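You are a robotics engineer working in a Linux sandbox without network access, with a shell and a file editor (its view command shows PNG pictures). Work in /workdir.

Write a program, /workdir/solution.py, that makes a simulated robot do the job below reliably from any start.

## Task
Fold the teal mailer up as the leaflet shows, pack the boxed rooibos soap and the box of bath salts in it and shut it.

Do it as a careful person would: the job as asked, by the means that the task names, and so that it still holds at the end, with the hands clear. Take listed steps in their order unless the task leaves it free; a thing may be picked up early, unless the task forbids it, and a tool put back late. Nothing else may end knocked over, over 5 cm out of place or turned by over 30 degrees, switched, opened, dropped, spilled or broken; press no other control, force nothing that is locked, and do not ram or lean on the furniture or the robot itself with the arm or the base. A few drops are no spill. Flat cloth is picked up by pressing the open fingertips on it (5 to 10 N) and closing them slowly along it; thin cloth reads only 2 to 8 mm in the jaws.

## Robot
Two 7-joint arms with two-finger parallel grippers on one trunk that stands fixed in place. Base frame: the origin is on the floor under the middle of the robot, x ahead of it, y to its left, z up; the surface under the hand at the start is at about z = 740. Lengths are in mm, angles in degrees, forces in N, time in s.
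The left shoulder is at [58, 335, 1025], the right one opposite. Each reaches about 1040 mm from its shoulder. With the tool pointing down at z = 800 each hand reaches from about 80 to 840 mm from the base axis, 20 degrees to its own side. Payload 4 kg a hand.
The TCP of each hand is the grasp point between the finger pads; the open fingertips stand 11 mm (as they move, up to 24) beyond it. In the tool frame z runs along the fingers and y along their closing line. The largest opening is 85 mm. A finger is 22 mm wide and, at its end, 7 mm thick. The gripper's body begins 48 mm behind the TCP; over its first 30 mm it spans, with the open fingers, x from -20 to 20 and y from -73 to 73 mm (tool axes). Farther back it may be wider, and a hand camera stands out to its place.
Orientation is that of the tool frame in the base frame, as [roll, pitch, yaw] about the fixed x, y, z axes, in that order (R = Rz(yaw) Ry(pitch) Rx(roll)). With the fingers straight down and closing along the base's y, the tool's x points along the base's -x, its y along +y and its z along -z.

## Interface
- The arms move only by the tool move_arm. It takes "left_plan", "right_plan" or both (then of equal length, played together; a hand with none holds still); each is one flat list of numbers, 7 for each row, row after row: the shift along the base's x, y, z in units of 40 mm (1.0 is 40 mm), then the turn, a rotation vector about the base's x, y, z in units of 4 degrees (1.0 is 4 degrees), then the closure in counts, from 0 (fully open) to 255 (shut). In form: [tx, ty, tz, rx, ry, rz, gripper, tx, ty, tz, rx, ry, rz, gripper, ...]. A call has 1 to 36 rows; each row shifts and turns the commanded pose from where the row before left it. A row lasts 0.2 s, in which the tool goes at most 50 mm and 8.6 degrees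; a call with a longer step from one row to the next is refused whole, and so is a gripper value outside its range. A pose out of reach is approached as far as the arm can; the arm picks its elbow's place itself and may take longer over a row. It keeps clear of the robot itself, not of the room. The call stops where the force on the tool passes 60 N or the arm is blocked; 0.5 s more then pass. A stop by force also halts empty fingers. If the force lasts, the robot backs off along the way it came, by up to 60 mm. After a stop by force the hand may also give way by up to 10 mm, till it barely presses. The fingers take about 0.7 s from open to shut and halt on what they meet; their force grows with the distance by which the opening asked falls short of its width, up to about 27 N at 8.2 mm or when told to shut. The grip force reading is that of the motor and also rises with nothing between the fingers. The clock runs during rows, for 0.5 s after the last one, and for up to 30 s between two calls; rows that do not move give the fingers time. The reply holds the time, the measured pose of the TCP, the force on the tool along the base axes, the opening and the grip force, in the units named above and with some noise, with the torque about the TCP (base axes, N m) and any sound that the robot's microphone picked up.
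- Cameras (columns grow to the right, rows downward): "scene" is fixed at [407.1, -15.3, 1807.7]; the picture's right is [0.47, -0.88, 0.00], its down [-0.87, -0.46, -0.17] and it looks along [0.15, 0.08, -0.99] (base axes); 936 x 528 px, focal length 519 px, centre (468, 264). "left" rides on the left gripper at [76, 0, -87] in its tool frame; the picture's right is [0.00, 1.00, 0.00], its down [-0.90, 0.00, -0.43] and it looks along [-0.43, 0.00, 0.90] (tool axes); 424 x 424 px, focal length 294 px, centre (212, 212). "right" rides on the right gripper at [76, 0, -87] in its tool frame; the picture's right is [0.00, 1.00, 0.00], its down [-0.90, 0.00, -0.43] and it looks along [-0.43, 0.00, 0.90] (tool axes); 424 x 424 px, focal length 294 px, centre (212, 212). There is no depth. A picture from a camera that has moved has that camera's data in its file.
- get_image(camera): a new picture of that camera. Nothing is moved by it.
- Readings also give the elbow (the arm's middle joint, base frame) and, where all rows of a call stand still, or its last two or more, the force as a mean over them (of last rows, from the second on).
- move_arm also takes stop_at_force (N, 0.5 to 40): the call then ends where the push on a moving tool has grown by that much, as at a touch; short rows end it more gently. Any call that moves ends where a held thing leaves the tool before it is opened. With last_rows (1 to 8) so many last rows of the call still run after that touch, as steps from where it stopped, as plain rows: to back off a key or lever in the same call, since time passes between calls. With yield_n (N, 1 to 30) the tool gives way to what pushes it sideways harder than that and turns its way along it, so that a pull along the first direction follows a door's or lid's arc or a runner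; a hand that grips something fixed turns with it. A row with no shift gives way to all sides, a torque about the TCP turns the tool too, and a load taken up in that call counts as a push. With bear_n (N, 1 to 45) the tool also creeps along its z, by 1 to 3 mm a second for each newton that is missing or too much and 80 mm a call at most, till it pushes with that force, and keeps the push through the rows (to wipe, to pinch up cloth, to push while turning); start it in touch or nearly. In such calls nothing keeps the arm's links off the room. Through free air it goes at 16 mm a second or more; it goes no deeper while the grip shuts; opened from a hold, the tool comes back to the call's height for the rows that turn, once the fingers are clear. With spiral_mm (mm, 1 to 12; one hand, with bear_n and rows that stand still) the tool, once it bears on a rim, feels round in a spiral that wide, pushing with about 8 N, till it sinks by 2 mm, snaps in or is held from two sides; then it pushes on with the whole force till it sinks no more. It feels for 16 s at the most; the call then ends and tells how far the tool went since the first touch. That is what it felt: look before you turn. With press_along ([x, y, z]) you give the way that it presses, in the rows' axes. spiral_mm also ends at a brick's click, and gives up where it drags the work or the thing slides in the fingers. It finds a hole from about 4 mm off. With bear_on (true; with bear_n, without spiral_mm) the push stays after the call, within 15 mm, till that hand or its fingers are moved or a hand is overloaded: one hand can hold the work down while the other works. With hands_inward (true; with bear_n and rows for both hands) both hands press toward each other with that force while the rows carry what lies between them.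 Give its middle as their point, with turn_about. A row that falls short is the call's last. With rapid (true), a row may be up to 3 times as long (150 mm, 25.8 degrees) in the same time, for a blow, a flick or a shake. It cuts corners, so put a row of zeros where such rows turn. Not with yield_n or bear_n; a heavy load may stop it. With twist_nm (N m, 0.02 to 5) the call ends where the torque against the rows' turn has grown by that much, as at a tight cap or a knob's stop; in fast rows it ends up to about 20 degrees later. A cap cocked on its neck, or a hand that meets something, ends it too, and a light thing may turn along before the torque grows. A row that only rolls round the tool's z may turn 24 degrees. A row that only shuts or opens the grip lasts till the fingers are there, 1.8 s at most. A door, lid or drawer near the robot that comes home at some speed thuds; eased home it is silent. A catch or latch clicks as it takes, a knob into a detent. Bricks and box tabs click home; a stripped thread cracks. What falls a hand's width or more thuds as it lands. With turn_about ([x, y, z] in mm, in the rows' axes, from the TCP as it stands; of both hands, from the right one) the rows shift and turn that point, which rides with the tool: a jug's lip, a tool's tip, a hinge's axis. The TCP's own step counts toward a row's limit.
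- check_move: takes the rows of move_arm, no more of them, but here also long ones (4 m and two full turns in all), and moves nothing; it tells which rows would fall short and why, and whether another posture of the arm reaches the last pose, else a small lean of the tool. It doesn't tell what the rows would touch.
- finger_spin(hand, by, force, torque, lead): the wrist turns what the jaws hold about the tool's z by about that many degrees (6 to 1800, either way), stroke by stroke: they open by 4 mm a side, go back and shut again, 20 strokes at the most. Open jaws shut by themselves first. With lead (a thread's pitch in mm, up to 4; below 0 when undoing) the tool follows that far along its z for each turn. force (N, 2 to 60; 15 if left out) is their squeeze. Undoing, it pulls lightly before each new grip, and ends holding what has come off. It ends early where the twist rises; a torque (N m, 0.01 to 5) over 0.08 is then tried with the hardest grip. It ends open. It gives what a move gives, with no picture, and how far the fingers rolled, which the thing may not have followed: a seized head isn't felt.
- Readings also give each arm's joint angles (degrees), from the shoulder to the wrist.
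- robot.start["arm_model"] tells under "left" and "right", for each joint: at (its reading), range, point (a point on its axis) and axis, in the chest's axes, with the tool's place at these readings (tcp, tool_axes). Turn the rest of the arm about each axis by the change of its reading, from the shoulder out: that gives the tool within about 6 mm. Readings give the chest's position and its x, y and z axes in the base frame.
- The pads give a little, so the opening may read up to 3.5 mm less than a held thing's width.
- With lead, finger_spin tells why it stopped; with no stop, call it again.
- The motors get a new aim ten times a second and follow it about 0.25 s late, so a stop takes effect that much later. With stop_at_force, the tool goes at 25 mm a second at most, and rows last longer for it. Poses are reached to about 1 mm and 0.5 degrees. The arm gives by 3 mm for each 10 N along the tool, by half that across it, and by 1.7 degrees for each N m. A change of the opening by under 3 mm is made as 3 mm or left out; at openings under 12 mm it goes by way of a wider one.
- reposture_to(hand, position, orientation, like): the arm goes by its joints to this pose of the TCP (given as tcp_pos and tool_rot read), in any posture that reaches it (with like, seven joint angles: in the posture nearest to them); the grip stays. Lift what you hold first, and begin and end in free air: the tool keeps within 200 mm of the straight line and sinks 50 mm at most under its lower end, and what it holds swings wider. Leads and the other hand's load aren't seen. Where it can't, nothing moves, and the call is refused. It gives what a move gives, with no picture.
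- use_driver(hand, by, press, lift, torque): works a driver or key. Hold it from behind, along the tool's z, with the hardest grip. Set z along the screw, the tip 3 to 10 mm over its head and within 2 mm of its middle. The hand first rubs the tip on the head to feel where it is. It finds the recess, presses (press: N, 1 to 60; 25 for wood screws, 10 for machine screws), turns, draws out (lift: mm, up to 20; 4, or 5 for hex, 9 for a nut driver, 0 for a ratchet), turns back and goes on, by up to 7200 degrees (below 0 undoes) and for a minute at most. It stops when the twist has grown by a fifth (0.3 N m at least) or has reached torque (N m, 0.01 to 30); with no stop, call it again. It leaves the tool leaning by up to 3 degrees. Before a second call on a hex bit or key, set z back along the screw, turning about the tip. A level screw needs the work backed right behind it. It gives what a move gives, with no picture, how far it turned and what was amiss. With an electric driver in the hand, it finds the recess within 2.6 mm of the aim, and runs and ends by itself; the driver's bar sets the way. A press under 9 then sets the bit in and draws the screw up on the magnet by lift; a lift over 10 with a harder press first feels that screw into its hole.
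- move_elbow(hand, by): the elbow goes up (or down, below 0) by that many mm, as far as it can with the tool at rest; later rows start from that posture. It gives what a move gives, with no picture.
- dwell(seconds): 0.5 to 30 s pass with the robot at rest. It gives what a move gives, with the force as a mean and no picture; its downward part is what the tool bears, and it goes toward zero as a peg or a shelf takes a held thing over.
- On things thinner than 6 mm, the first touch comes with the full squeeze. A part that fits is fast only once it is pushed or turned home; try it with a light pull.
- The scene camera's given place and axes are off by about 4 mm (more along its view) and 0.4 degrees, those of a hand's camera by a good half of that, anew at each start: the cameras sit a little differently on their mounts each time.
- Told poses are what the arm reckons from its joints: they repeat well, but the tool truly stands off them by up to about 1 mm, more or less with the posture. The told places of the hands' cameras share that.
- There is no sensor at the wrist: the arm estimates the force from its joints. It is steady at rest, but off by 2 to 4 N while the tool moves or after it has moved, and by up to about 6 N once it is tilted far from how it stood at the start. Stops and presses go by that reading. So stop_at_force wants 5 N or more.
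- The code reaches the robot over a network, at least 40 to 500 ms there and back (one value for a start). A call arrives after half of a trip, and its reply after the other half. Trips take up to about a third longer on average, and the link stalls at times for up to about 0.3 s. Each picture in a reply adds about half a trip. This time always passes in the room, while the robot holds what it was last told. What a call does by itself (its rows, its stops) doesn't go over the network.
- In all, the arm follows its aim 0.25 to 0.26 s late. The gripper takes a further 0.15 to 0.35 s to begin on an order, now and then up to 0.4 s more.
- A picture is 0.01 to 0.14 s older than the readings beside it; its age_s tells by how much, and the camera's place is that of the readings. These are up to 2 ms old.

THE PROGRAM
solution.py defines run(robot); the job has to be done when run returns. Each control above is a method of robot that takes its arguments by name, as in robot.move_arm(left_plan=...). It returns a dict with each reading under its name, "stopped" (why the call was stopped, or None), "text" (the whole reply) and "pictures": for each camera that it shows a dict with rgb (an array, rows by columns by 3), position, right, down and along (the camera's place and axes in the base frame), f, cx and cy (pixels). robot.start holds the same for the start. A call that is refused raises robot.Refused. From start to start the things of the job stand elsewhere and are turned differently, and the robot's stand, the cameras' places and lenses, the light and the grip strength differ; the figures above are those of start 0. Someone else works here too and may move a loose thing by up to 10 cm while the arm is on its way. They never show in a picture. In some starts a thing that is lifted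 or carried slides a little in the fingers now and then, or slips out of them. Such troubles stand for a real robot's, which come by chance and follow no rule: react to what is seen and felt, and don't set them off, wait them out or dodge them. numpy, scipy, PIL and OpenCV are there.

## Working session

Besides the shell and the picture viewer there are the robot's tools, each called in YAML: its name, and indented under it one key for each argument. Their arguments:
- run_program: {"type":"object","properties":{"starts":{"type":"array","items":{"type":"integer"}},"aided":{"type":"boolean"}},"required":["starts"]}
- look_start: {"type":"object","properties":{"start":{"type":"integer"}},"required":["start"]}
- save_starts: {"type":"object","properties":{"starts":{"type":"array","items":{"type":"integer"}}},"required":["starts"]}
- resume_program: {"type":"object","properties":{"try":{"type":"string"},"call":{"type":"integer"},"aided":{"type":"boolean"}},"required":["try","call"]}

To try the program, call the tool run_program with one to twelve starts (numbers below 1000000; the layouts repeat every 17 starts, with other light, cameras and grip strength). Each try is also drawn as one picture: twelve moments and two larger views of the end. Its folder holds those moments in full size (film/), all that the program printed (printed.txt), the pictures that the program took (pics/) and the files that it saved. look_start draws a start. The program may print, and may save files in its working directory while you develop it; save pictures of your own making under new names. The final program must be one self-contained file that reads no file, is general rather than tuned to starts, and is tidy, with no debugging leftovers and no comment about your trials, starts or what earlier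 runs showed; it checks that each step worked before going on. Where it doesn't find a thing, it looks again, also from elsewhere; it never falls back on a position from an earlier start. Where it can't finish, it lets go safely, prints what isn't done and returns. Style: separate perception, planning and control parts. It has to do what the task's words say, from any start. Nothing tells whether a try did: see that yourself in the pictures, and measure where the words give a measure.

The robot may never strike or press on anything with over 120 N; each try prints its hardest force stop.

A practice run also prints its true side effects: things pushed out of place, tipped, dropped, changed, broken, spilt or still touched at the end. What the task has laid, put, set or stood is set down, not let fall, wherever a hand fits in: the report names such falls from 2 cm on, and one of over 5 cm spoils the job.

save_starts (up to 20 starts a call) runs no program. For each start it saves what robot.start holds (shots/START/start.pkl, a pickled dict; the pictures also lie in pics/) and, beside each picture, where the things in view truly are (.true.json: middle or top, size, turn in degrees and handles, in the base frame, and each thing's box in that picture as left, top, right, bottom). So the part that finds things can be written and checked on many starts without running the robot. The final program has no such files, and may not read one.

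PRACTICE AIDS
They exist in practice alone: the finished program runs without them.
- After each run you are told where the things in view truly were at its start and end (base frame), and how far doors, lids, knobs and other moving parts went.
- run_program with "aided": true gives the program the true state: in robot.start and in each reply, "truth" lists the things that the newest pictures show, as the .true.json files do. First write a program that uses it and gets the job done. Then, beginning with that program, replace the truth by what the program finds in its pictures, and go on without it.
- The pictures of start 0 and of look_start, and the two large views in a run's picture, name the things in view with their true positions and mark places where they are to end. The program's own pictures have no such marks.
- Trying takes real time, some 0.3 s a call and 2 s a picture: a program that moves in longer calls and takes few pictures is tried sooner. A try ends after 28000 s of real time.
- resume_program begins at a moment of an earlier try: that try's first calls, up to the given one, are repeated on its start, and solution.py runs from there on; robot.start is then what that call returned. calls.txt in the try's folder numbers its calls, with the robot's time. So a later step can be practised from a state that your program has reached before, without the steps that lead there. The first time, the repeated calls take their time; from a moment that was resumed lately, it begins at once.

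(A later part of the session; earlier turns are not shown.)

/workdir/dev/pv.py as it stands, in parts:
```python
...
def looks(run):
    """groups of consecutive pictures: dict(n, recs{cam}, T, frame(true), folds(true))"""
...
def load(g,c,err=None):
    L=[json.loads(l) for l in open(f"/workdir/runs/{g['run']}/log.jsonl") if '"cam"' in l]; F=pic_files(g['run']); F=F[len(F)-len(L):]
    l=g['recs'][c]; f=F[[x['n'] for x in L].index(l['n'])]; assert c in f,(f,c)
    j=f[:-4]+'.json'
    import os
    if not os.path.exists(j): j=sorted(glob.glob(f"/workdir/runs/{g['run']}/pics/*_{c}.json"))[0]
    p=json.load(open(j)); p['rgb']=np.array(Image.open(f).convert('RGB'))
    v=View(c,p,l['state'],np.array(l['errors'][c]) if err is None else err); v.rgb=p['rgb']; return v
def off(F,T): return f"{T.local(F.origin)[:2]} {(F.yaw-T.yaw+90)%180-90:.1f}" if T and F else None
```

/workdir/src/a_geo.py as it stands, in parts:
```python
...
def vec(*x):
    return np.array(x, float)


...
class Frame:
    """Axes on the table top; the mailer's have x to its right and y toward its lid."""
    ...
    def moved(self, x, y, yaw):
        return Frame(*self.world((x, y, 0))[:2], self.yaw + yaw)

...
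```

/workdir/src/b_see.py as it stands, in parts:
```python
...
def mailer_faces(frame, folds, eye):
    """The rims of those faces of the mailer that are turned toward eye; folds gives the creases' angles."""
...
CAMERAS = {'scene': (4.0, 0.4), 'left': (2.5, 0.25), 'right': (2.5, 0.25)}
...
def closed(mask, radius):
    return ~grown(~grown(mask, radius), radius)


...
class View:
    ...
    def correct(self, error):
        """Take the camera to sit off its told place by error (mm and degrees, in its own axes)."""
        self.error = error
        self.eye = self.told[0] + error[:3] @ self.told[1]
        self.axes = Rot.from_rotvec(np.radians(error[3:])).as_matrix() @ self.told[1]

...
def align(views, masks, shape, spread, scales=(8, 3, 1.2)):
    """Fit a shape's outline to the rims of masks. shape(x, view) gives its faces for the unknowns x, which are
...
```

```bash
cd /workdir && cat dev/log.py dev/res.py dev/pv.py dev/resume.py dev/model.py; cat tmp/t5.py tmp/t6.py; ls runs | tail -5
```

```text
# ---- development aids
import json,sys,pickle,time,os
np.set_printoptions(precision=1,suppress=True,linewidth=200)
MID={'front ear':(121.2,-89.2),'back ear':(121.2,89.2),'outer wall':(130,0),'wall top':(164.8,0),'inner wall':(199.1,0),'lid wing':(110.3,180.1),'lid':(0,179.5),'tuck flap':(0,264.9),'front wall':(0,-90.4),'back wall':(0,90.6)}
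def true_frame(T):
    M={'front wall':(0,-59),'back wall':(0,59),'left outer wall':(-98.2,0),'right outer wall':(98.2,0)}
    a=[];b=[]
    for n,p in M.items():
        if 'teal mailer '+n in T: a.append(p); b.append(T['teal mailer '+n]['pivot'][:2])
    if 'teal mailer' in T: a.append((0,0)); b.append(T['teal mailer']['centre'][:2])
    for n,t in T.items():
        if 'now' in t and t['centre'][2]<742.5 and n.startswith('teal'):
            k=n[12:]; sg=-1 if 'left' in k else 1; c=MID[k.replace('left ','').replace('right ','')]
            a.append((sg*c[0],c[1])); b.append(t['centre'][:2])
    if len(a)<2: return None
    a=np.array(a)@[1,1j]; b=np.array(b)@[1,1j]; r=np.sum((b-b.mean())*np.conj(a-a.mean())); r/=abs(r); o=b.mean()-r*a.mean()
    return Frame(o.real,o.imag,np.degrees(np.angle(r)))
class Spy:
    def __init__(s,robot):
        s.robot=robot; s.Refused=robot.Refused; s.start=dict(robot.start); s.n=RESUME['call'] if RESUME else 0; s.job=None; s.truth={}; s.note(robot.start); s.was=None
        if 'left_tcp_pos' not in s.start: s.start.update(robot.dwell(seconds=0.5)); s.n+=1
        if 'arm_model' not in s.start: s.start['arm_model']=ARM_MODEL
    def note(s,r):
        if r.get('truth'): s.truth={x['name']:x for x in r['truth']}
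    def save(s,**k):
        J=s.job
        with open('log.jsonl','a') as f: f.write(json.dumps(dict(n=s.n,frame=[*J.plan.frame.origin[:2],J.plan.frame.yaw],folds=J.folds,doubt=J.eyes.doubt,errors={c:list(e) for c,e in J.eyes.errors.items()},
            board=J.board and [*J.board.origin[:2],J.board.yaw],edge=J.edge,held=J.plan.held and [list(J.plan.held[0]),list(J.plan.held[1].as_quat()),0],
            aim={h:[list(a[0]),list(a[1].as_quat()),float(a[2])] for h,a in J.arms.aim.items()},**k),default=float)+'\n')
    def tell(s,r,hands):
        J=s.job; A=J.arms; F=J.plan.frame; old=A.state; A.state=r; i=F.rot.inv()
        for h in hands:
            print(f"   #{s.n} t={r['time_s']} {h[0]}",F.local(A.tip(h)),'e',i.apply(A.measured(h)[0]-A.aim[h][0]),'F',i.apply(r[h+'_contact_force']),'w',A.opening(h),np.round(r[h+'_joint angles']).astype(int))
        A.state=old
        extra=[l[:200] for l in r['text'].split('\n') if l and not l.startswith(('left_','right_','chest','time_s','left joints','right joints','stops so far'))]
        if extra: print('  TXT',s.n,extra)
    def move_arm(s,**k):
        s.n+=1; r=s.robot.move_arm(**k); s.tell(r,[h for h in HANDS if h+'_plan' in k]); s.save(stopped=bool(r['stopped'])); return r
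    def reposture_to(s,**k):
        s.n+=1; r=s.robot.reposture_to(**k); print('   reposture'); s.tell(r,[k['hand']]); return r
    def move_elbow(s,**k):
        s.n+=1; r=s.robot.move_elbow(**k); s.tell(r,[k['hand']]); return r
    def get_image(s,camera):
        s.n+=1; r=s.robot.get_image(camera=camera); s.note(r)
        s.save(cam=camera,truth=r.get('truth'),state={k:v for k,v in s.job.arms.state.items() if k.startswith(('left_','right_'))}); return r
    def __getattr__(s,k): return getattr(s.robot,k)
    def angles(s):
        sh=lambda n:''.join(w[0] for w in n.split()[2:]) if n.split()[2]!='lid' else 'lid'
        return ' '.join(f"{sh(n)}={t['now']:.0f}" for n,t in sorted(s.truth.items()) if 'now' in t and n.startswith('teal') and abs(t['now'])>1.5)
SPY=None
def off(F,T): return f"{T.local(F.origin)[:2]} {(F.yaw-T.yaw+90)%180-90:.1f}" if T and F else None
NAMES={'soap':'boxed rooibos soap','salts':'box of bath salts'}
def spy_on():
    g=globals()
    def wrap(name,after):
        f=g[name]
        def w(*a,**k):
            t=time.process_time(); r=f(*a,**k); print('  ',name,after(r,*a,**k),'%.1fs'%(time.process_time()-t)); return r
        g[name]=w
    wrap('fit_mailer',lambda r,v,F,*a:f"{[x.camera[0] for x in v]} was {off(F,true_frame(SPY.truth))} now {off(r[0],true_frame(SPY.truth))} share {r[1]:.2f} moved {off(r[0],F)}")
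    wrap('search',lambda r,*a,**k:'%.2f'%r[1])
    wrap('fold_seen',lambda r,v,F,folds,name,least:f"{name} {r}")
    def cf(name):
        t=SPY.truth.get(NAMES[name]); return t and Frame(*t['centre'][:2],t['yaw'])
    wrap('find_carton',lambda r,v,name,al:f"{name} {r and r.origin[:2]} err {off(r,cf(name))}")
    wrap('fit_carton',lambda r,v,name,F,foot:f"{name} foot {foot} err {off(r[0],cf(name))} share {r[1]:.2f}")
    def held(r,v,name,foot,rot):
        t=SPY.truth.get(NAMES[name]); return f"{r[0]} share {r[1]:.2f} true {t and (rot.inv().apply(t['centre']-foot)-[0,0,t['size'][2]/2],t['tilt'])}"
    wrap('fit_held',held)
    wrap('find_board',lambda r,v:r and (r.origin[:2],r.yaw))
    play=Arms.play
    def p(s,step):
        print('step',getattr(step,'__name__','-'),f'#{SPY.n}'); return play(s,step)
    Arms.play=p
    look=Eyes.look
    def l(s,state,cams):
        r=look(s,state,cams); F=SPY.job.plan.frame
        print(f'  see #{SPY.n}',SPY.angles(),[(n,F.local(SPY.truth[m]['centre']),round(SPY.truth[m]['yaw']-F.yaw),SPY.truth[m]['tilt']) for n,m in NAMES.items() if m in SPY.truth and 'left outer' in SPY.job.folds]); return r
    Eyes.look=l
    init=Job.__init__
    def i(s,robot):
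        init(s,robot); SPY.job=s
        if RESUME and 'aim' in RESUME:
            R=RESUME; s.plan.frame=Frame(*R['frame']); s.folds=R['folds']; s.eyes.doubt=R['doubt']; s.eyes.errors={c:np.array(e) for c,e in R['errors'].items()}
            s.board=R['board'] and Frame(*R['board']); s.edge=R['edge']; pose=lambda a:(np.array(a[0]),Rot.from_quat(a[1]),a[2]); s.plan.held=R['held'] and pose(R['held'])
            s.arms.aim={h:pose(a) for h,a in R['aim'].items()}
            if R.get('stopped'): s.arms.settle(HANDS)
    Job.__init__=i
    stages=Job.stages
    Job.stages=lambda s:(g['custom'](s,stages(s)) if 'custom' in g else stages(s))
_run=run
def run(robot):
    global SPY
    SPY=Spy(robot); spy_on(); _run(SPY)
"""usage: res.py [try call] : writes dev/resume.py"""
import sys,json,os
R=None
if len(sys.argv)>1:
    t,c=sys.argv[1],int(sys.argv[2]); R=dict(call=c)
    L=[json.loads(l) for l in open(f'/workdir/runs/{t}/log.jsonl')]; A=[l for l in L if l['n']<=c]; B=[l for l in L if l['n']>c]
    R.update({k:v for k,v in A[-1].items() if k not in('truth','state')})
    if B and 'cam' in A[-1]: R.update({k:B[0][k] for k in('frame','folds','doubt','errors','board')})
open('/workdir/dev/resume.py','w').write(f'RESUME={R!r}\n'); print(R and {k:R[k] for k in('n','frame','folds')})
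import sys,json,pickle,glob,time
exec(open('/workdir/src/a_geo.py').read()); exec(open('/workdir/src/b_see.py').read())
from PIL import Image
np.set_printoptions(precision=1,suppress=True,linewidth=200)
def views(s): return {c:View(c,p,s,np.zeros(6)) for c,p in s["pictures"].items()}
def shot(k):
    s=pickle.load(open(f'/workdir/shots/{k}/start.pkl','rb')); T={}
    for c in('scene','left','right'):
        for t in json.load(open(f'/workdir/shots/{k}/pics/000_{c}.true.json'))['things']: T[t['name']]=t
    return s,T
def paint(v,rgb,faces=None,s=1):
    im=rgb.astype(float)*0.6
    for c,col in(('teal',(0,110,110)),('green',(0,160,0)),('orange',(160,0,0)),('wood',(90,90,0)),('pale',(30,30,70))): im[v.colours[c]]+=col
    im[~v.free]=rgb[~v.free]*0.7+(50,0,50)
    im=cv2.resize(np.clip(im,0,255).astype(np.uint8),None,fx=s,fy=s,interpolation=cv2.INTER_AREA if s<1 else cv2.INTER_LINEAR)
    for f in faces or []: cv2.polylines(im,[np.round(((v.project(f)[0]+.5)*s-.5)*16).astype(np.int32)],True,(255,255,0),1,cv2.LINE_AA,4)
    return im
def sheet(rows,f='/workdir/tmp/m.png'):
    R=[]
    for r in rows:
        h=max(i.shape[0] for i in r); R.append(np.hstack([np.pad(i,((0,h-i.shape[0]),(0,2),(0,0))) for i in r]))
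    w=max(r.shape[1] for r in R); Image.fromarray(np.vstack([np.pad(r,((0,2),(0,w-r.shape[1]),(0,0))) for r in R])).save(f)
RESUME=None
_s=open('/workdir/dev/log.py').read(); exec(_s[_s.index('MID='):_s.index('class Spy')])
def looks(run):
    """groups of consecutive pictures: dict(n, recs{cam}, T, frame(true), folds(true))"""
    L=[json.loads(l) for l in open(f'/workdir/runs/{run}/log.jsonl')]; G=[]
    for i,l in enumerate(L):
        if 'cam' not in l: continue
        if not G or G[-1]['n']!=l['n']-1 or l['cam'] in G[-1]['recs']: G.append(dict(recs={},T={},run=run,before=l))
        g=G[-1]; g['n']=l['n']; g['recs'][l['cam']]=l; g['T'].update({t['name']:t for t in l['truth'] or []}); g['after']=L[min(i+1,len(L)-1)]
    known={}
    for g in G:
        g['frame']=true_frame(g['T'])
        known.update({n[12:].replace(' wall top',' top').replace(' wall','').replace('lid wing','wing').replace(' flap',''):t['now'] for n,t in g['T'].items() if 'now' in t and n.startswith('teal')})
        g['folds']={k:v for k,v in known.items() if abs(v)>.3}
    return G
def rgb_of(g,c):
    return np.array(Image.open(glob.glob(f"/workdir/runs/{g['run']}/pics/*_{c}.png") and sorted(f for f in glob.glob(f"/workdir/runs/{g['run']}/pics/*_{c}.png"))[g_index(g,c)]).convert('RGB'))
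def pic_files(run):
    return sorted(f for f in glob.glob(f'/workdir/runs/{run}/pics/*.png'))
def load(g,c,err=None):
    L=[json.loads(l) for l in open(f"/workdir/runs/{g['run']}/log.jsonl") if '"cam"' in l]; F=pic_files(g['run']); F=F[len(F)-len(L):]
    l=g['recs'][c]; f=F[[x['n'] for x in L].index(l['n'])]; assert c in f,(f,c)
    j=f[:-4]+'.json'
    import os
    if not os.path.exists(j): j=sorted(glob.glob(f"/workdir/runs/{g['run']}/pics/*_{c}.json"))[0]
    p=json.load(open(j)); p['rgb']=np.array(Image.open(f).convert('RGB'))
    v=View(c,p,l['state'],np.array(l['errors'][c]) if err is None else err); v.rgb=p['rgb']; return v
def off(F,T): return f"{T.local(F.origin)[:2]} {(F.yaw-T.yaw+90)%180-90:.1f}" if T and F else None
RESUME=None
ARM_MODEL={'left': {'at': [-27.08, 33.95, -53.8, 84.61, 27.79, 75.43, 150.94], 'range': [[-175.0, 175.0], [-126.0, 126.0], [-175.0, 175.0], [2.0, 145.0], [-175.0, 175.0], [-117.0, 117.0], [-175.0, 175.0]], 'point': [[60.0, 330.0, -128.4], [57.6, 334.8, 0.0], [159.3, 394.0, 174.5], [261.8, 442.2, 351.9], [436.2, 339.0, 302.6], [525.8, 289.2, 276.1], [525.9, 289.0, 108.6]], 'axis': [[0.0, 0.0, -1.0], [-0.4553, 0.8903, 0.0], [0.4972, 0.2543, 0.8295], [0.3271, 0.8306, -0.4507], [0.8468, -0.4694, -0.2504], [0.485, 0.8745, 0.0008], [0.0014, 0.0002, -1.0]], 'slides': [False, False, False, False, False, False, False], 'tcp': [526.1, 289.1, -33.4], 'tool_axes': [[-1.0, -0.0008, -0.0014], [-0.0008, 1.0, 0.0002], [0.0014, 0.0002, -1.0]]}, 'right': {'at': [-7.23, 33.42, -44.45, 82.53, 23.69, 73.66, 140.86], 'range': [[-175.0, 175.0], [-126.0, 126.0], [-175.0, 175.0], [2.0, 145.0], [-175.0, 175.0], [-117.0, 117.0], [-175.0, 175.0]], 'point': [[60.0, -330.0, -128.4], [59.3, -335.3, 0.0], [173.5, -356.2, 175.6], [285.3, -365.8, 353.6], [437.3, -234.7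, 297.5], [516.1, -170.4, 267.7], [516.0, -170.2, 100.2]], 'axis': [[0.0, 0.0, 1.0], [0.1259, 0.992, 0.0], [-0.5464, 0.0693, -0.8346], [-0.49, 0.7817, 0.3857], [-0.7444, -0.6055, 0.2814], [-0.6309, 0.7758, 0.0003], [0.0001, -0.0002, 1.0]], 'slides': [False, False, False, False, False, False, False], 'tcp': [515.9, -170.2, -41.8], 'tool_axes': [[-1.0, 0.0003, 0.0001], [0.0003, 1.0, 0.0002], [-0.0001, 0.0002, -1.0]]}}
exec(open('/workdir/dev/pv.py').read())
def fit(views, frame, folds, spread, doubt, sig):
    errors = [view.error for view in views]
    def shape(x, view):
        k = views.index(view)
        view.correct(errors[k] + x[3 + len(folds):].reshape(-1, 6)[k])
        return mailer_faces(frame.moved(*x[:3]), dict(zip(folds, x[3:3 + len(folds)] + list(folds.values()))), view.eye)
    spread = np.concatenate([spread, [sig(n,a) for n,a in folds.items()]] + [np.repeat(CAMERAS[view.camera], 3) * doubt[view.camera=='scene'] for view in views])
    x, share = align(views, [closed(view.colours['teal'], 1) for view in views], shape, spread)
    for v,e in zip(views,errors): v.correct(e)
    return frame.moved(*x[:3]), share
s4=lambda n,a:4
s1=lambda n,a:1 if a==90 or n in('lid','tuck') or 'wing' in n else 4
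for run in sys.argv[1:]:
  for g in looks(run):
    if 'scene' not in g['recs'] or not g['after']['folds']: continue
    V=[load(g,c) for c in g['recs']]; F=g['frame']; F0=F.moved(2,-2,.5); folds=dict(g['after']['folds'])
    if 'lid' in folds and folds['lid']<-2: folds.update({'left wing':-1,'right wing':-1,'tuck':1})
    print(run,g['n'],' | '.join(off(fit(v,F0,folds,(5,5,2),d,s)[0],F) for v,d,s in((V[:1],(1,.05),s4),(V[:1],(1,.05),s1),(V,(.6,.05),s1),(V,(1,.05),s1),(V[1:],(.05,.05),s1))))
exec(open('/workdir/dev/pv.py').read())
rows=[]
for run,n in (('054_start2',97),('054_start10',96)):
    g={g['n']:g for g in looks(run)}[n]; row=[]
    for c in('scene','left'):
        v=load(g,c); F=g['frame']; s=4
        im=(255*(v.rgb/255.)**0.55).astype(np.uint8); im=cv2.resize(im,None,fx=s,fy=s,interpolation=cv2.INTER_CUBIC); raw=im.copy()
        for f in mailer_faces(F,g['folds'],v.eye): cv2.polylines(im,[np.round(((v.project(f)[0]+.5)*s-.5)*16).astype(np.int32)],True,(255,255,0),1,cv2.LINE_AA,4)
        x,y=(v.project(F.world((0,0,40)))[0]*s).astype(int); w=300
        row+=[im[max(0,y-280):y+280,x-w:x+w]] if c=='scene' else [im[max(0,y-280):y+280,x-250:x+300]]
        if c=='scene':
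            row.append(raw[y-80:y+280,x-250:x+100])
            for z in(55,40,20,5): p=v.project(F.world((0,-60.5,z)))[0].round().astype(int); print(z,v.rgb[p[1],p[0]],end=' ')
            for d in(3,8,14,22): p=v.project(F.world((0,-60.5-d,0)))[0].round().astype(int); print('t',d,v.rgb[p[1],p[0]],end=' ')
            print()
    rows.append(row)
sheet(rows)
051_start3
052_start3
053_start3
054_start10
054_start2
```

```bash
cd /workdir && cat > tmp/t7.py <<'EOF'
exec(open('/workdir/dev/pv.py').read())
np.set_printoptions(precision=2,suppress=True,linewidth=200)
for run in sys.argv[1:]:
  G=looks(run)
  for c in('scene','left','right'):
    gs=[g for g in G if c in g['recs'] and g['frame']]
    V=[load(g,c,np.zeros(6)) for g in gs]
    def fit(idx,foc=False):
        vs=[V[i] for i in idx]; f0=V[0].focal
        def shape(x,v):
            g=gs[V.index(v)]; v.correct(x[:6]); v.focal=f0*(1+x[6]/100)
            return mailer_faces(g['frame'],g['folds'],v.eye)
        x,sh=align(vs,[closed(v.colours['teal'],1) for v in vs],shape,np.append(np.repeat(CAMERAS[c],3),1 if foc else 1e-3))
        for v in V: v.focal=f0
        return x,sh
    print(run,c,'calib',np.array(gs[-1]['recs'][c]['errors'][c]))
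    print('   all',*fit(range(len(V))))
    print('   all+f',*fit(range(len(V)),True))
    print('   first2',*fit([0,1]))
    x=fit(range(len(V)))[0][:6]
    for g,v in zip(gs,V):
        out=[]
        for e in (x,np.array(gs[-1]['recs'][c]['errors'][c]),np.zeros(6)):
            v.correct(e); F=g['frame']
            y,sh=align([v],[closed(v.colours['teal'],1)],lambda y,v:mailer_faces(F.moved(*y),g['folds'],v.eye),vec(5,5,2))
            out.append(f'{y} {sh:.2f}')
        print('     ',g['n'],' | '.join(out))
EOF
python3 tmp/t7.py 054_start2 054_start10
```

```text
054_start2 scene calib [ 6.21 -4.96 -3.89 -0.19  0.27  0.03]
   all [ 7.28 -7.39 -7.4   0.05  0.39 -0.3  -0.  ] 0.9492208490059107
   all+f [ 7.   -7.58 -7.15  0.07  0.37 -0.3  -0.04] 0.9505509271701156
   first2 [ 7.01 -5.53 -4.7  -0.13  0.32 -0.03 -0.  ] 1.0
      5 [-1.37 -0.35 -0.17] 1.00 | [0.5  0.66 0.26] 1.00 | [ 2.18 -8.45  0.22] 1.00
      11 [-1.56 -1.13 -0.28] 1.00 | [0.27 0.13 0.04] 1.00 | [ 2.99 -8.45 -0.07] 1.00
      19 [-0.56 -0.78  0.07] 1.00 | [1.37 0.42 0.44] 1.00 | [ 4.25 -8.09  0.46] 1.00
      30 [-0.85 -0.44 -0.1 ] 1.00 | [0.53 0.34 0.18] 0.99 | [ 2.91 -7.68  0.06] 0.99
      36 [-0.73 -0.38 -0.28] 1.00 | [0.61 0.35 0.  ] 1.00 | [ 2.08 -7.73 -0.12] 0.99
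      45 [-0.94  0.05 -0.5 ] 0.94 | [ 0.42  0.85 -0.1 ] 0.92 | [ 1.2  -6.77 -0.28] 0.92
      54 [ 0.26  0.55 -0.02] 0.99 | [1.67 0.89 0.1 ] 0.99 | [ 4.   -7.42  0.01] 0.97
      67 [ 0.82 -0.1  -0.06] 0.88 | [1.48 0.83 0.08] 0.85 | [ 3.11 -7.19  0.05] 0.84
      79 [2.35 1.86 0.78] 0.92 | [3.31 4.3  1.35] 0.84 | [ 4.39 -2.14  1.9 ] 0.75
      97 [ 0.42  3.34 -0.14] 0.98 | [1.19 5.54 0.18] 0.88 | [ 2.41 -1.98  0.2 ] 0.85
      113 [0.56 3.28 0.04] 0.98 | [1.18 5.46 0.34] 0.86 | [ 2.46 -2.1   0.3 ] 0.85
054_start2 left calib [ 1.88  0.68 -0.33  0.07 -0.03 -0.18]
   all [ 1.61  1.39  0.82  0.18  0.65 -0.3  -0.  ] 0.8235719450469993
   all+f [ 1.49  1.17  2.39  0.2   0.64 -0.29 -0.85] 0.814868804664723
   first2 [ 2.12  0.98  0.14  0.09 -0.01 -0.26 -0.  ] 1.0
      5 [-0.65  3.27 -0.07] 0.94 | [0.88 1.23 0.4 ] 1.00 | [2.19 3.71 0.44] 0.96
      11 [-0.86  3.58 -0.02] 0.98 | [0.65 1.28 0.35] 1.00 | [1.91 3.86 0.43] 0.98
      19 [4.21 4.09 0.1 ] 1.00 | [-3.08  2.28  0.06] 1.00 | [-0.79  1.6   0.24] 1.00
      30 [-3.91 -0.25  0.42] 0.96 | [ 5.47 -0.85  0.72] 0.98 | [-0.7   2.48  0.8 ] 0.99
      36 [-0.27 -0.02 -0.12] 1.00 | [0.72 2.74 0.06] 0.98 | [-1.75  3.65  0.53] 1.00
      67 [-0.31 -0.31 -0.15] 1.00 | [-1.44  3.7  -0.19] 1.00 | [-2.75  2.7   0.12] 1.00
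      79 [ 0.01  0.95 -0.02] 0.87 | [2.1  3.1  0.27] 0.88 | [0.13 4.51 0.5 ] 0.87
      97 [0.02 0.8  0.26] 1.00 | [-2.09  6.45  0.98] 0.99 | [-3.8   4.2   1.07] 0.99
      113 [1.36 0.41 0.32] 1.00 | [-1.5   6.08  1.06] 0.99 | [-3.29  3.85  1.16] 0.98
054_start2 right calib [ 0.22 -0.87  0.57 -0.02  0.04  0.01]
   all [ 0.16 -2.65  1.36  0.09  0.07  0.38  0.  ] 0.9660633484162896
   all+f [ 0.13 -2.63  0.89  0.08  0.06  0.39  0.26] 0.9649717514124294
   first2 [-0.08 -1.43  0.47 -0.04  0.09 -0.01  0.  ] 1.0
      5 [-0.86 -0.63  0.27] 1.00 | [0.98 0.32 0.18] 1.00 | [1.96 0.09 0.3 ] 1.00
      11 [-1.4  -0.91  0.21] 1.00 | [0.38 0.09 0.08] 1.00 | [ 1.38 -0.03  0.18] 1.00
      45 [-0.14  0.39  0.  ] 1.00 | [-0.4   0.11 -0.19] 0.99 | [-0.73 -0.49 -0.14] 0.99
      54 [-1.37  0.14  0.41] 0.92 | [-1.14 -0.06  0.13] 0.93 | [-1.31 -0.94  0.17] 0.93
      67 [-0.18 -0.19  0.03] 1.00 | [-0.07 -1.22 -0.27] 1.00 | [-0.16 -2.16 -0.26] 1.00
      88 [-0.57  0.69  0.64] 0.93 | [-1.93  3.36  0.14] 0.97 | [-2.35  4.2   0.09] 0.96
      90 [-1.16 -0.02  0.44] 1.00 | [-0.44  0.04  0.13] 1.00 | [-0.06 -0.63  0.09] 1.00
      97 [0. 0. 0.] 0.00 | [0. 0. 0.] 0.00 | [0. 0. 0.] 0.00
      99 [-0.41  1.64  0.46] 1.00 | [-1.33  2.43  0.09] 1.00 | [-1.76  3.16  0.11] 1.00
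      104 [-0.71  0.21  0.5 ] 0.93 | [-1.82  2.3  -0.2 ] 0.97 | [-2.4   3.45  0.07] 0.94
      106 [0. 0. 0.] 0.00 | [0. 0. 0.] 0.00 | [0. 0. 0.] 0.00
      113 [0. 0. 0.] 0.00 | [0. 0. 0.] 0.00 | [0. 0. 0.] 0.00
      115 [-0.46  0.88  0.39] 0.97 | [-0.    2.16  0.05] 0.98 | [0.62 2.84 0.1 ] 0.98
054_start10 scene calib [ 3.49 -1.73  2.85  0.07  0.01  0.22]
   all [ 4.75 -6.55 -1.6   0.32  0.06 -0.08  0.  ] 0.9745930924970226
   all+f [ 4.49 -6.76 -8.39  0.34  0.05 -0.07  0.82] 0.9726407613005551
   first2 [ 4.86 -3.26  3.71  0.13  0.09  0.13  0.  ] 1.0
      4 [-0.03  0.46 -0.1 ] 1.00 | [-0.51 -0.35  0.23] 1.00 | [-0.48  3.72 -0.01] 1.00
      10 [-0.97  0.3  -0.25] 1.00 | [-0.27 -0.79  0.13] 1.00 | [-2.52  2.83 -0.11] 1.00
      18 [-1.55  0.62 -0.05] 1.00 | [ 0.17 -0.79  0.45] 1.00 | [-2.77  3.06  0.12] 1.00
      29 [-0.51 -0.51  0.05] 1.00 | [-0.65 -1.89  0.43] 1.00 | [-2.68  1.65  0.27] 1.00
      35 [ 0.11 -0.25  0.19] 0.99 | [ 0.69 -1.34  0.42] 0.97 | [-1.89  2.23  0.28] 0.98
      44 [ 0.16 -0.07  0.07] 0.99 | [ 0.27 -1.71  0.55] 1.00 | [-2.01  1.94  0.35] 0.99
      53 [ 0.06 -0.23 -0.02] 0.99 | [ 0.05 -1.89  0.43] 1.00 | [-2.24  1.8   0.22] 0.99
      66 [0.69 0.24 0.35] 0.91 | [ 0.56 -0.99  0.76] 0.91 | [-1.43  2.52  0.56] 0.91
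      78 [-0.09  0.19  0.27] 0.97 | [-0.94 -1.22  0.6 ] 0.95 | [-2.52  2.22  0.49] 0.95
      96 [0.46 0.18 0.26] 0.96 | [ 0.81 -0.68  0.74] 0.95 | [-1.49  2.67  0.52] 0.96
      112 [0.42 0.26 0.23] 0.96 | [ 0.73 -0.67  0.67] 0.94 | [-1.53  2.76  0.46] 0.96
054_start10 left calib [-0.27 -0.97 -2.31 -0.02 -0.03 -0.03]
   all [-0.64 -1.85 -3.48 -0.26 -0.13  0.22  0.  ] 0.9694713328369322
   all+f [-0.64 -1.82 -3.8  -0.26 -0.13  0.22  0.14] 0.9701269604182226
   first2 [-1.78 -1.4  -2.33 -0.04 -0.01 -0.09 -0.  ] 0.9653679653679653
      4 [ 1.78 -0.58  0.47] 1.00 | [-0.73 -1.53  0.17] 1.00 | [-1.97 -1.79  0.1 ] 0.93
      10 [2.33 0.11 0.39] 1.00 | [-0.12 -0.76  0.11] 1.00 | [-1.13 -0.69  0.15] 0.92
      18 [ 2.1  -0.59  0.3 ] 1.00 | [2.55 1.42 0.15] 1.00 | [0.77 2.61 0.1 ] 1.00
      29 [ 3.56 -2.87  0.62] 0.99 | [ 5.04 -6.53  0.19] 0.97 | [ 4.31 -7.19  0.16] 0.99
      35 [-0.29  0.68  0.43] 1.00 | [ 1.   -2.12  0.03] 0.99 | [ 2.65 -3.46  0.15] 1.00
      66 [0.14 0.42 0.28] 1.00 | [ 2.34 -0.87  0.01] 0.99 | [ 3.21 -0.38  0.13] 1.00
      78 [1.48 0.94 0.51] 0.97 | [ 1.62 -1.85  0.27] 0.97 | [ 1.84 -3.16  0.52] 0.95
      96 [ 0.64 -0.08  0.55] 0.99 | [ 4.97 -0.77  0.14] 0.98 | [ 8.93 -0.74  0.01] 0.98
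      112 [-0.12 -0.04  0.62] 0.99 | [ 5.83 -0.62  0.14] 0.99 | [ 8.18 -0.71  0.04] 0.92
054_start10 right calib [ 1.13  0.05  1.99  0.04  0.   -0.21]
   all [ 1.28  0.51  3.38 -0.01 -0.06 -0.4  -0.  ] 0.9856
   all+f [ 1.25  0.52  3.58 -0.01 -0.07 -0.4  -0.11] 0.9855769230769231
   first2 [ 1.91 -0.02  2.32  0.06  0.04 -0.34  0.  ] 1.0
      4 [ 0.25 -0.88  0.17] 1.00 | [-0.27 -2.07  0.45] 1.00 | [-0.83 -3.74  0.69] 1.00
      10 [ 0.39 -0.63  0.19] 1.00 | [-0.22 -1.79  0.45] 1.00 | [-0.78 -4.08  0.91] 1.00
      44 [1.4  0.08 0.03] 0.99 | [1.66 0.67 0.19] 0.99 | [1.34 1.48 0.44] 0.95
      53 [ 0.14 -0.41  0.2 ] 0.95 | [-0.4  -0.33  0.41] 0.96 | [-1.67 -0.09  0.73] 0.96
      66 [ 1.53 -0.59  0.18] 0.98 | [ 1.21 -0.89  0.6 ] 1.00 | [ 0.19 -0.62  0.9 ] 1.00
      87 [0. 0. 0.] 0.00 | [0. 0. 0.] 0.00 | [0. 0. 0.] 0.00
      89 [0. 0. 0.] 0.00 | [0. 0. 0.] 0.00 | [0. 0. 0.] 0.00
      96 [0. 0. 0.] 0.00 | [0. 0. 0.] 0.00 | [0. 0. 0.] 0.00
      98 [-0.08  0.06  0.3 ] 0.99 | [-0.29 -0.59  0.44] 0.99 | [-0.08 -1.34  0.62] 0.99
      103 [0. 0. 0.] 0.00 | [0. 0. 0.] 0.00 | [0. 0. 0.] 0.00
      105 [0. 0. 0.] 0.00 | [0. 0. 0.] 0.00 | [0. 0. 0.] 0.00
      112 [0. 0. 0.] 0.00 | [0. 0. 0.] 0.00 | [0. 0. 0.] 0.00
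      114 [ 0.18 -0.1   0.27] 0.99 | [ 1.21 -0.93  0.43] 0.99 | [ 3.25 -1.91  0.63] 0.99
```

```bash
cd /workdir && cat > tmp/t8.py <<'EOF'
exec(open('/workdir/dev/pv.py').read())
for run in sys.argv[1:]:
  p=None
  for g in looks(run):
    F=g['frame']
    if F: print(run,g['n'],list(g['recs']),F.origin[:2],'%.1f'%F.yaw,'moved',off(F,p),'est',off(Frame(*g['after']['frame']),F)); p=F
EOF
python3 tmp/t8.py 054_start2 054_start10; grep -v "^   #" runs/054_start2/printed.txt | cut -c1-170 | sed -n 1,200p
```

```text
054_start2 5 ['scene', 'left', 'right'] [593.5 249.8] -78.5 moved None est [1.9 1.3] 0.3
054_start2 11 ['scene', 'left', 'right'] [499.8 258.6] -89.9 moved [-27.3 -90. ] -11.4 est [0.4 0.3] 0.0
054_start2 19 ['scene', 'left'] [499. 258.] -90.0 moved [ 0.6 -0.8] -0.1 est [-0.8  2. ] 0.1
054_start2 30 ['scene', 'left'] [499. 258.] -90.0 moved [-0.  0.] 0.0 est [1.  0.4] 0.3
054_start2 36 ['scene', 'left'] [499.4 258. ] -89.8 moved [0.  0.4] 0.2 est [0.6 2.3] 0.0
054_start2 45 ['scene', 'right'] [499.2 258. ] -89.8 moved [-0.  -0.1] -0.0 est [0.  0.2] -0.2
054_start2 54 ['scene', 'right'] [499. 258.] -90.0 moved [-0.  -0.2] -0.2 est [-0.7  0.5] -0.1
054_start2 67 ['scene', 'left', 'right'] [559.  135.9] -89.4 moved [122.1  60. ] 0.6 est [0.4 4.7] 0.1
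054_start2 79 ['scene', 'left'] [559.  135.6] -89.4 moved [0.3 0. ] -0.0 est [2.4 4.1] 0.5
054_start2 88 ['right'] [558.3 135.3] -89.7 moved [ 0.3 -0.7] -0.3 est [2.1 4.8] 0.8
054_start2 90 ['right'] [558.4 135.4] -89.7 moved [-0.1  0.1] 0.1 est [2.2 4.8] 0.7
054_start2 97 ['scene', 'left', 'right'] [558.4 135.4] -89.7 moved [0. 0.] 0.0 est [-0.8  7. ] 0.3
054_start2 99 ['right'] [558.4 135.4] -89.7 moved [0. 0.] 0.0 est [-0.8  7. ] 0.3
054_start2 104 ['right'] [558.7 135.3] -89.7 moved [0.1 0.3] -0.1 est [-0.9  6.7] 0.4
054_start2 106 ['right'] [558.9 135.3] -89.8 moved [0.  0.2] -0.1 est [-0.9  6.5] 0.5
054_start2 113 ['scene', 'left', 'right'] [558.9 135.3] -89.8 moved [0. 0.] 0.0 est [-1.1  6.9] 0.4
054_start2 115 ['right'] [558.9 135.3] -89.8 moved [0. 0.] 0.0 est [-1.1  6.9] 0.4
054_start10 4 ['scene', 'left', 'right'] [509.4 133.4] -64.3 moved None est [-1.8 -1.3] 0.4
054_start10 10 ['scene', 'left', 'right'] [465.6 190.8] -89.8 moved [-70.7 -14.5] -25.6 est [-0.1 -0.8] 0.1
054_start10 18 ['scene', 'left'] [465.9 190.1] -90.0 moved [0.6 0.4] -0.2 est [1.3 0.9] 0.3
054_start10 29 ['scene', 'left'] [466.  190.3] -89.9 moved [-0.2  0. ] 0.1 est [-0.2 -3.6] 0.3
054_start10 35 ['scene', 'left'] [466.  190.4] -90.0 moved [-0.  0.] -0.1 est [ 0.9 -0.9] 0.5
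054_start10 44 ['scene', 'right'] [466.1 190. ] -89.9 moved [0.4 0.1] 0.0 est [ 1.5 -0.1] 0.5
054_start10 53 ['scene', 'right'] [465.9 190. ] -89.9 moved [-0.  -0.1] 0.1 est [-0.4 -0.2] 0.4
054_start10 66 ['scene', 'left', 'right'] [549.1 128.7] -89.6 moved [61.5 83.1] 0.3 est [2.7 0.7] 0.6
054_start10 78 ['scene', 'left'] [549.  128.4] -89.4 moved [ 0.3 -0.1] 0.2 est [ 1.7 -1.1] 0.5
054_start10 87 ['right'] [548.9 127.8] -89.5 moved [ 0.6 -0.1] -0.1 est [ 1.1 -1.1] 0.7
054_start10 89 ['right'] [549.  127.9] -89.4 moved [-0.1  0.1] 0.1 est [ 1.2 -1.1] 0.5
054_start10 96 ['scene', 'left', 'right'] [549.  127.6] -89.4 moved [ 0.3 -0. ] -0.0 est [ 0.3 -0.1] 0.5
054_start10 98 ['right'] [549.  127.6] -89.4 moved [0. 0.] 0.0 est [ 0.3 -0.1] 0.5
054_start10 103 ['right'] [549.  127.6] -89.4 moved [0. 0.] 0.0 est [ 0.3 -0.1] 0.5
054_start10 105 ['right'] [549.  127.7] -89.4 moved [-0.1  0. ] 0.0 est [ 0.4 -0.1] 0.4
054_start10 112 ['scene', 'left', 'right'] [549.  127.5] -89.5 moved [0.1 0. ] -0.0 est [ 0.1 -0.2] 0.5
054_start10 114 ['right'] [549.  127.5] -89.5 moved [0. 0.] 0.0 est [ 0.1 -0.2] 0.5
step unwind #0
   reposture
   search 0.91 0.2s
   search 0.63 0.1s
   find_board (array([576., -98.]), 60) 0.1s
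   fit_mailer ['s', 'r', 'l'] was [-1.2 -5.3] 0.5 now [-0.6  1.6] 0.3 share 1.00 moved [0.7 7. ] -0.1 0.2s
step hover #1
  see #5  []
   search 0.83 0.2s
   fit_mailer ['s', 'l', 'r'] was [ 2.7 -6.1] 0.5 now [1.9 1.3] 0.3 share 1.00 moved [-0.7  7.5] -0.1 0.2s
step drag #5
  see #11  []
   search 0.85 0.2s
   fit_mailer ['s', 'l', 'r'] was [ 0.6 -3.8] -0.1 now [1.1 0.4] 0.2 share 1.00 moved [0.5 4.3] 0.3 0.2s
   fit_mailer ['s', 'l', 'r'] was [0.3 0.2] -0.1 now [0.4 0.3] 0.0 share 1.00 moved [0.  0.1] 0.1 0.2s
step front_wall #11
  TXT 13 ['right hand out of reach, approached as far as the arm can: row 1']
  see #19 fw=78 []
   fold_seen front None 0.0s
   fit_mailer ['s', 'l'] was [-0.2  1.1] 0.1 now [-0.8  2. ] 0.1 share 1.00 moved [-0.6  0.9] -0.0 0.2s
step raise_lid #19
step back_wall #23
  see #30 bw=73 fw=78 []
   fold_seen back None 0.0s
   fit_mailer ['s', 'l'] was [-0.8  2. ] 0.1 now [1.  0.4] 0.3 share 0.99 moved [ 1.8 -1.6] 0.2 0.2s
step ear #30
step ear #32
  see #36 bw=66 fw=73 lbe=84 lfe=85 []
   fold_seen left back ear None 0.0s
   fold_seen left front ear None 0.0s
   fit_mailer ['s', 'l'] was [1. 0.] 0.2 now [0.6 2.3] 0.0 share 1.00 moved [-0.3  2.3] -0.2 0.3s
step swap #36
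  TXT 38 ['left hand out of reach, approached as far as the arm can: row 1']
step ear #39
step ear #41
  see #45 bw=66 fw=74 lbe=84 lfe=85 rbe=85 rfe=83 []
   fold_seen right back ear None 0.0s
   fold_seen right front ear None 0.0s
   fit_mailer ['s', 'r'] was [0.6 2.4] 0.0 now [0.  0.2] -0.2 share 0.95 moved [-0.6 -2.2] -0.2 0.3s
step crease_side #45
step pinch_side #48
step raise_side #49
  see #54 bw=66 fw=74 lbe=84 lfe=85 rbe=85 rfe=83 riw=40 row=42 []
   fold_seen right outer None 0.0s
   fit_mailer ['s', 'r'] was [0.  0.5] 0.0 now [-0.7  0.5] -0.1 share 0.96 moved [-0.7  0. ] -0.1 0.4s
step clamp_ears #54
step roll_side #56
step press_side #60
  TXT 61 ['heard: click, click']
step leave_side #61
step slide #62
  see #67 bw=91 fw=90 lid=-5 riw=89 row=90 rwt=90 []
   fit_mailer ['s', 'l', 'r'] was [ -2.6 -13.9] -0.6 now [0.4 4.7] 0.1 share 0.91 moved [ 2.7 18.7] 0.7 0.8s
step hold_right #67
  TXT 69 ['right hand out of reach, approached as far as the arm can: row 1']
step crease_side #70
step pinch_side #73
step raise_side #74
  see #79 bw=89 fw=90 lfe=85 liw=42 low=42 lid=-5 riw=89 row=90 rwt=90 []
   fold_seen left outer None 0.0s
   fit_mailer ['s', 'l'] was [0.1 4.7] 0.1 now [2.4 4.1] 0.5 share 0.89 moved [ 2.3 -0.6] 0.4 0.5s
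step roll_side #79
step press_side #82
  TXT 83 ['heard: click, click']
step leave_side #83
step clear_hands #84
   reposture
step look_down #86
  see #88 lbe=90 lfe=90 liw=87 low=90 lwt=92 lid=-5 row=90 rwt=90 [('soap', array([204.7, -31. ,  17. ]), -32, 0), ('salts', array([253.2,  47.1,  17. ]), -32, 0)]
   search 0.85 0.1s
   find_carton soap [540. -70.] err [-3.8  2.4] 1.0 0.1s
step over_carton #88
  see #90 bw=89 fw=90 lbe=90 low=90 lwt=92 lid=-5 row=90 rwt=90 [('soap', array([204.7, -31. ,  17. ]), -32, 0), ('salts', array([253.2,  47.1,  17. ]), -32, 0)]
   search 0.90 0.1s
   find_carton soap [536. -74.] err [1.7 1. ] 1.0 0.1s
   fit_carton soap foot 8.0 err [-0.1  0.6] 0.0 share 0.98 0.0s
   fit_carton soap foot 0 err [0.2 1.5] 2.0 share 0.59 0.0s
step feel_down #90
  TXT 92 ["stopped in row 12 (right hand): the force on the tool changed by as much as was asked; the commanded pose now lies on the row's line, as far along as the tool 
step grasp #92
step bring #93
  see #97 bw=89 fw=90 lid=-5 rbe=90 rfe=90 riw=89 row=90 rwt=90 [('soap', array([204.8, -25. ,  48. ]), 90, 0), ('salts', array([253.2,  47.1,  17. ]), -32, 0)]
   fit_mailer ['s', 'l', 'r'] was [2.1 4.8] 0.6 now [-0.9  7.1] 0.3 share 0.99 moved [-3.   2.3] -0.4 0.9s
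step over_mailer #97
  see #99 bw=89 fw=90 lfe=90 liw=87 low=90 lwt=92 lid=-5 riw=89 row=90 rwt=90 [('soap', array([-28.7,   1. ,  87. ]), 90, 4), ('salts', array([255.8,  46.5,  17. ]), -32,
   fit_held [ 0.9 -0.7 -1.2] share 1.00 true (array([-1.1, -0.1, -1.8]), 4) 0.1s
step lower #99
  TXT 100 ["stopped in row 28 (right hand): the force on the tool changed by as much as was asked; the commanded pose now lies on the row's line, as far along as the tool
step back_out #100
step leave_mailer #101
step look_down #102
  see #104 low=90 lwt=92 lid=-5 rbe=90 rfe=90 riw=89 row=90 rwt=90 [('soap', array([-29.7,  -0. ,  12. ]), 90, 0), ('salts', array([255.8,  46.5,  17. ]), -32, 0)]
   search 0.90 0.1s
   find_carton salts [ 620. -118.] err [-3.4  3.8] 1.0 0.1s
step over_carton #104
  see #106 bw=89 lwt=92 lid=-5 rbe=90 rfe=90 riw=89 row=90 rwt=90 [('soap', array([-29.7,  -0. ,  12. ]), 90, 0), ('salts', array([255.8,  46.5,  17. ]), -32, 0)]
   search 0.88 0.1s
   find_carton salts [ 616. -122.] err [2.1 2.4] 1.0 0.1s
   fit_carton salts foot 8.0 err [1.2 0.1] -0.4 share 1.00 0.0s
   fit_carton salts foot 0 err [2.8 0.2] -0.8 share 0.86 0.0s
step feel_down #106
  TXT 108 ["stopped in row 12 (right hand): the force on the tool changed by as much as was asked; the commanded pose now lies on the row's line, as far along as the tool
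step grasp #108
step bring #109
  see #113 bw=89 fw=90 lid=-5 rbe=90 rfe=90 riw=89 row=90 rwt=90 [('soap', array([-29.7,  -0. ,  12. ]), 90, 0), ('salts', array([205. , -25.8,  46. ]), 89, 0)]
   fit_mailer ['s', 'l', 'r'] was [-0.9  6.5] 0.5 now [-1.1  6.9] 0.4 share 0.98 moved [-0.1  0.4] -0.0 0.9s
step over_mailer #113
  see #115 bw=89 fw=90 liw=87 lwt=92 lid=-5 rbe=90 rfe=90 riw=89 row=90 rwt=90 [('soap', array([-29.6,  -0.4,  12. ]), 90, 0), ('salts', array([31.4, -0.1, 85. ]), 90, 4)
Traceback (most recent call last):
  File "solution.py", line 1368, in run
    SPY=Spy(robot); spy_on(); _run(SPY)
                              ~~~~^^^^^
  File "solution.py", line 1265, in run
    stages[0][1]()
    ~~~~~~~~~~~~^^
  File "solution.py", line 1041, in <lambda>
    ('pack the soap', lambda: self.pack('soap', -30)), ('pack the bath salts', lambda: self.pack('salts', 32)),
                                                                                       ~~~~~~~~~^^^^^^^^^^^^^
  File "solution.py", line 1221, in pack
    return self.put(name, x)
           ~~~~~~~~^^^^^^^^^
  File "solution.py", line 1209, in put
    y = 2.5 - self.slid(name)
              ~~~~~~~~~^^^^^^
  File "solution.py", line 1200, in slid
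    x, share = fit_held(self.look('right')[0], name, self.arms.tip('right') + rot.apply((GRIP_OFFSET, 0, -GRIP_HEIGHT)), rot)
               ~~~~~~~~^^^^^^^^^^^^^^^^^^^^^^^^^^^^^^^^^^^^^^^^^^^^^^^^^^^^^^^^^^^^^^^^^^^^^^^^^^^^^^^^^^^^^^^^^^^^^^^^^^^^^^
  File "solution.py", line 1332, in w
    t=time.process_time(); r=f(*a,**k); print('  ',name,after(r,*a,**k),'%.1fs'%(time.process_time()-t)); return r
                             ~^^^^^^^^
  File "solution.py", line 418, in fit_held
    return align([view], [carton_mask(view, colour, shape((0, 0, 0)), 14)], shape, vec(8, 3, 4), (6, 3, 1.5))
  File "solution.py", line 306, in align
    slope = np.array([(gaps(x + d) - gap) / d.sum() for d in np.diag(np.minimum(spread, 1) * 0.2)]).T
                       ~~~~^^^^^^^
  File "solution.py", line 295, in gaps
    pixels, depth = view.project(np.vstack(shape(x, view))[keep])
                                 ~~~~~~~~~~~~~~~~~~~~~~~~~^^^^^^
IndexError: boolean index did not match indexed array along axis 0; size of axis is 352 but size of corresponding boolean axis is 348
```

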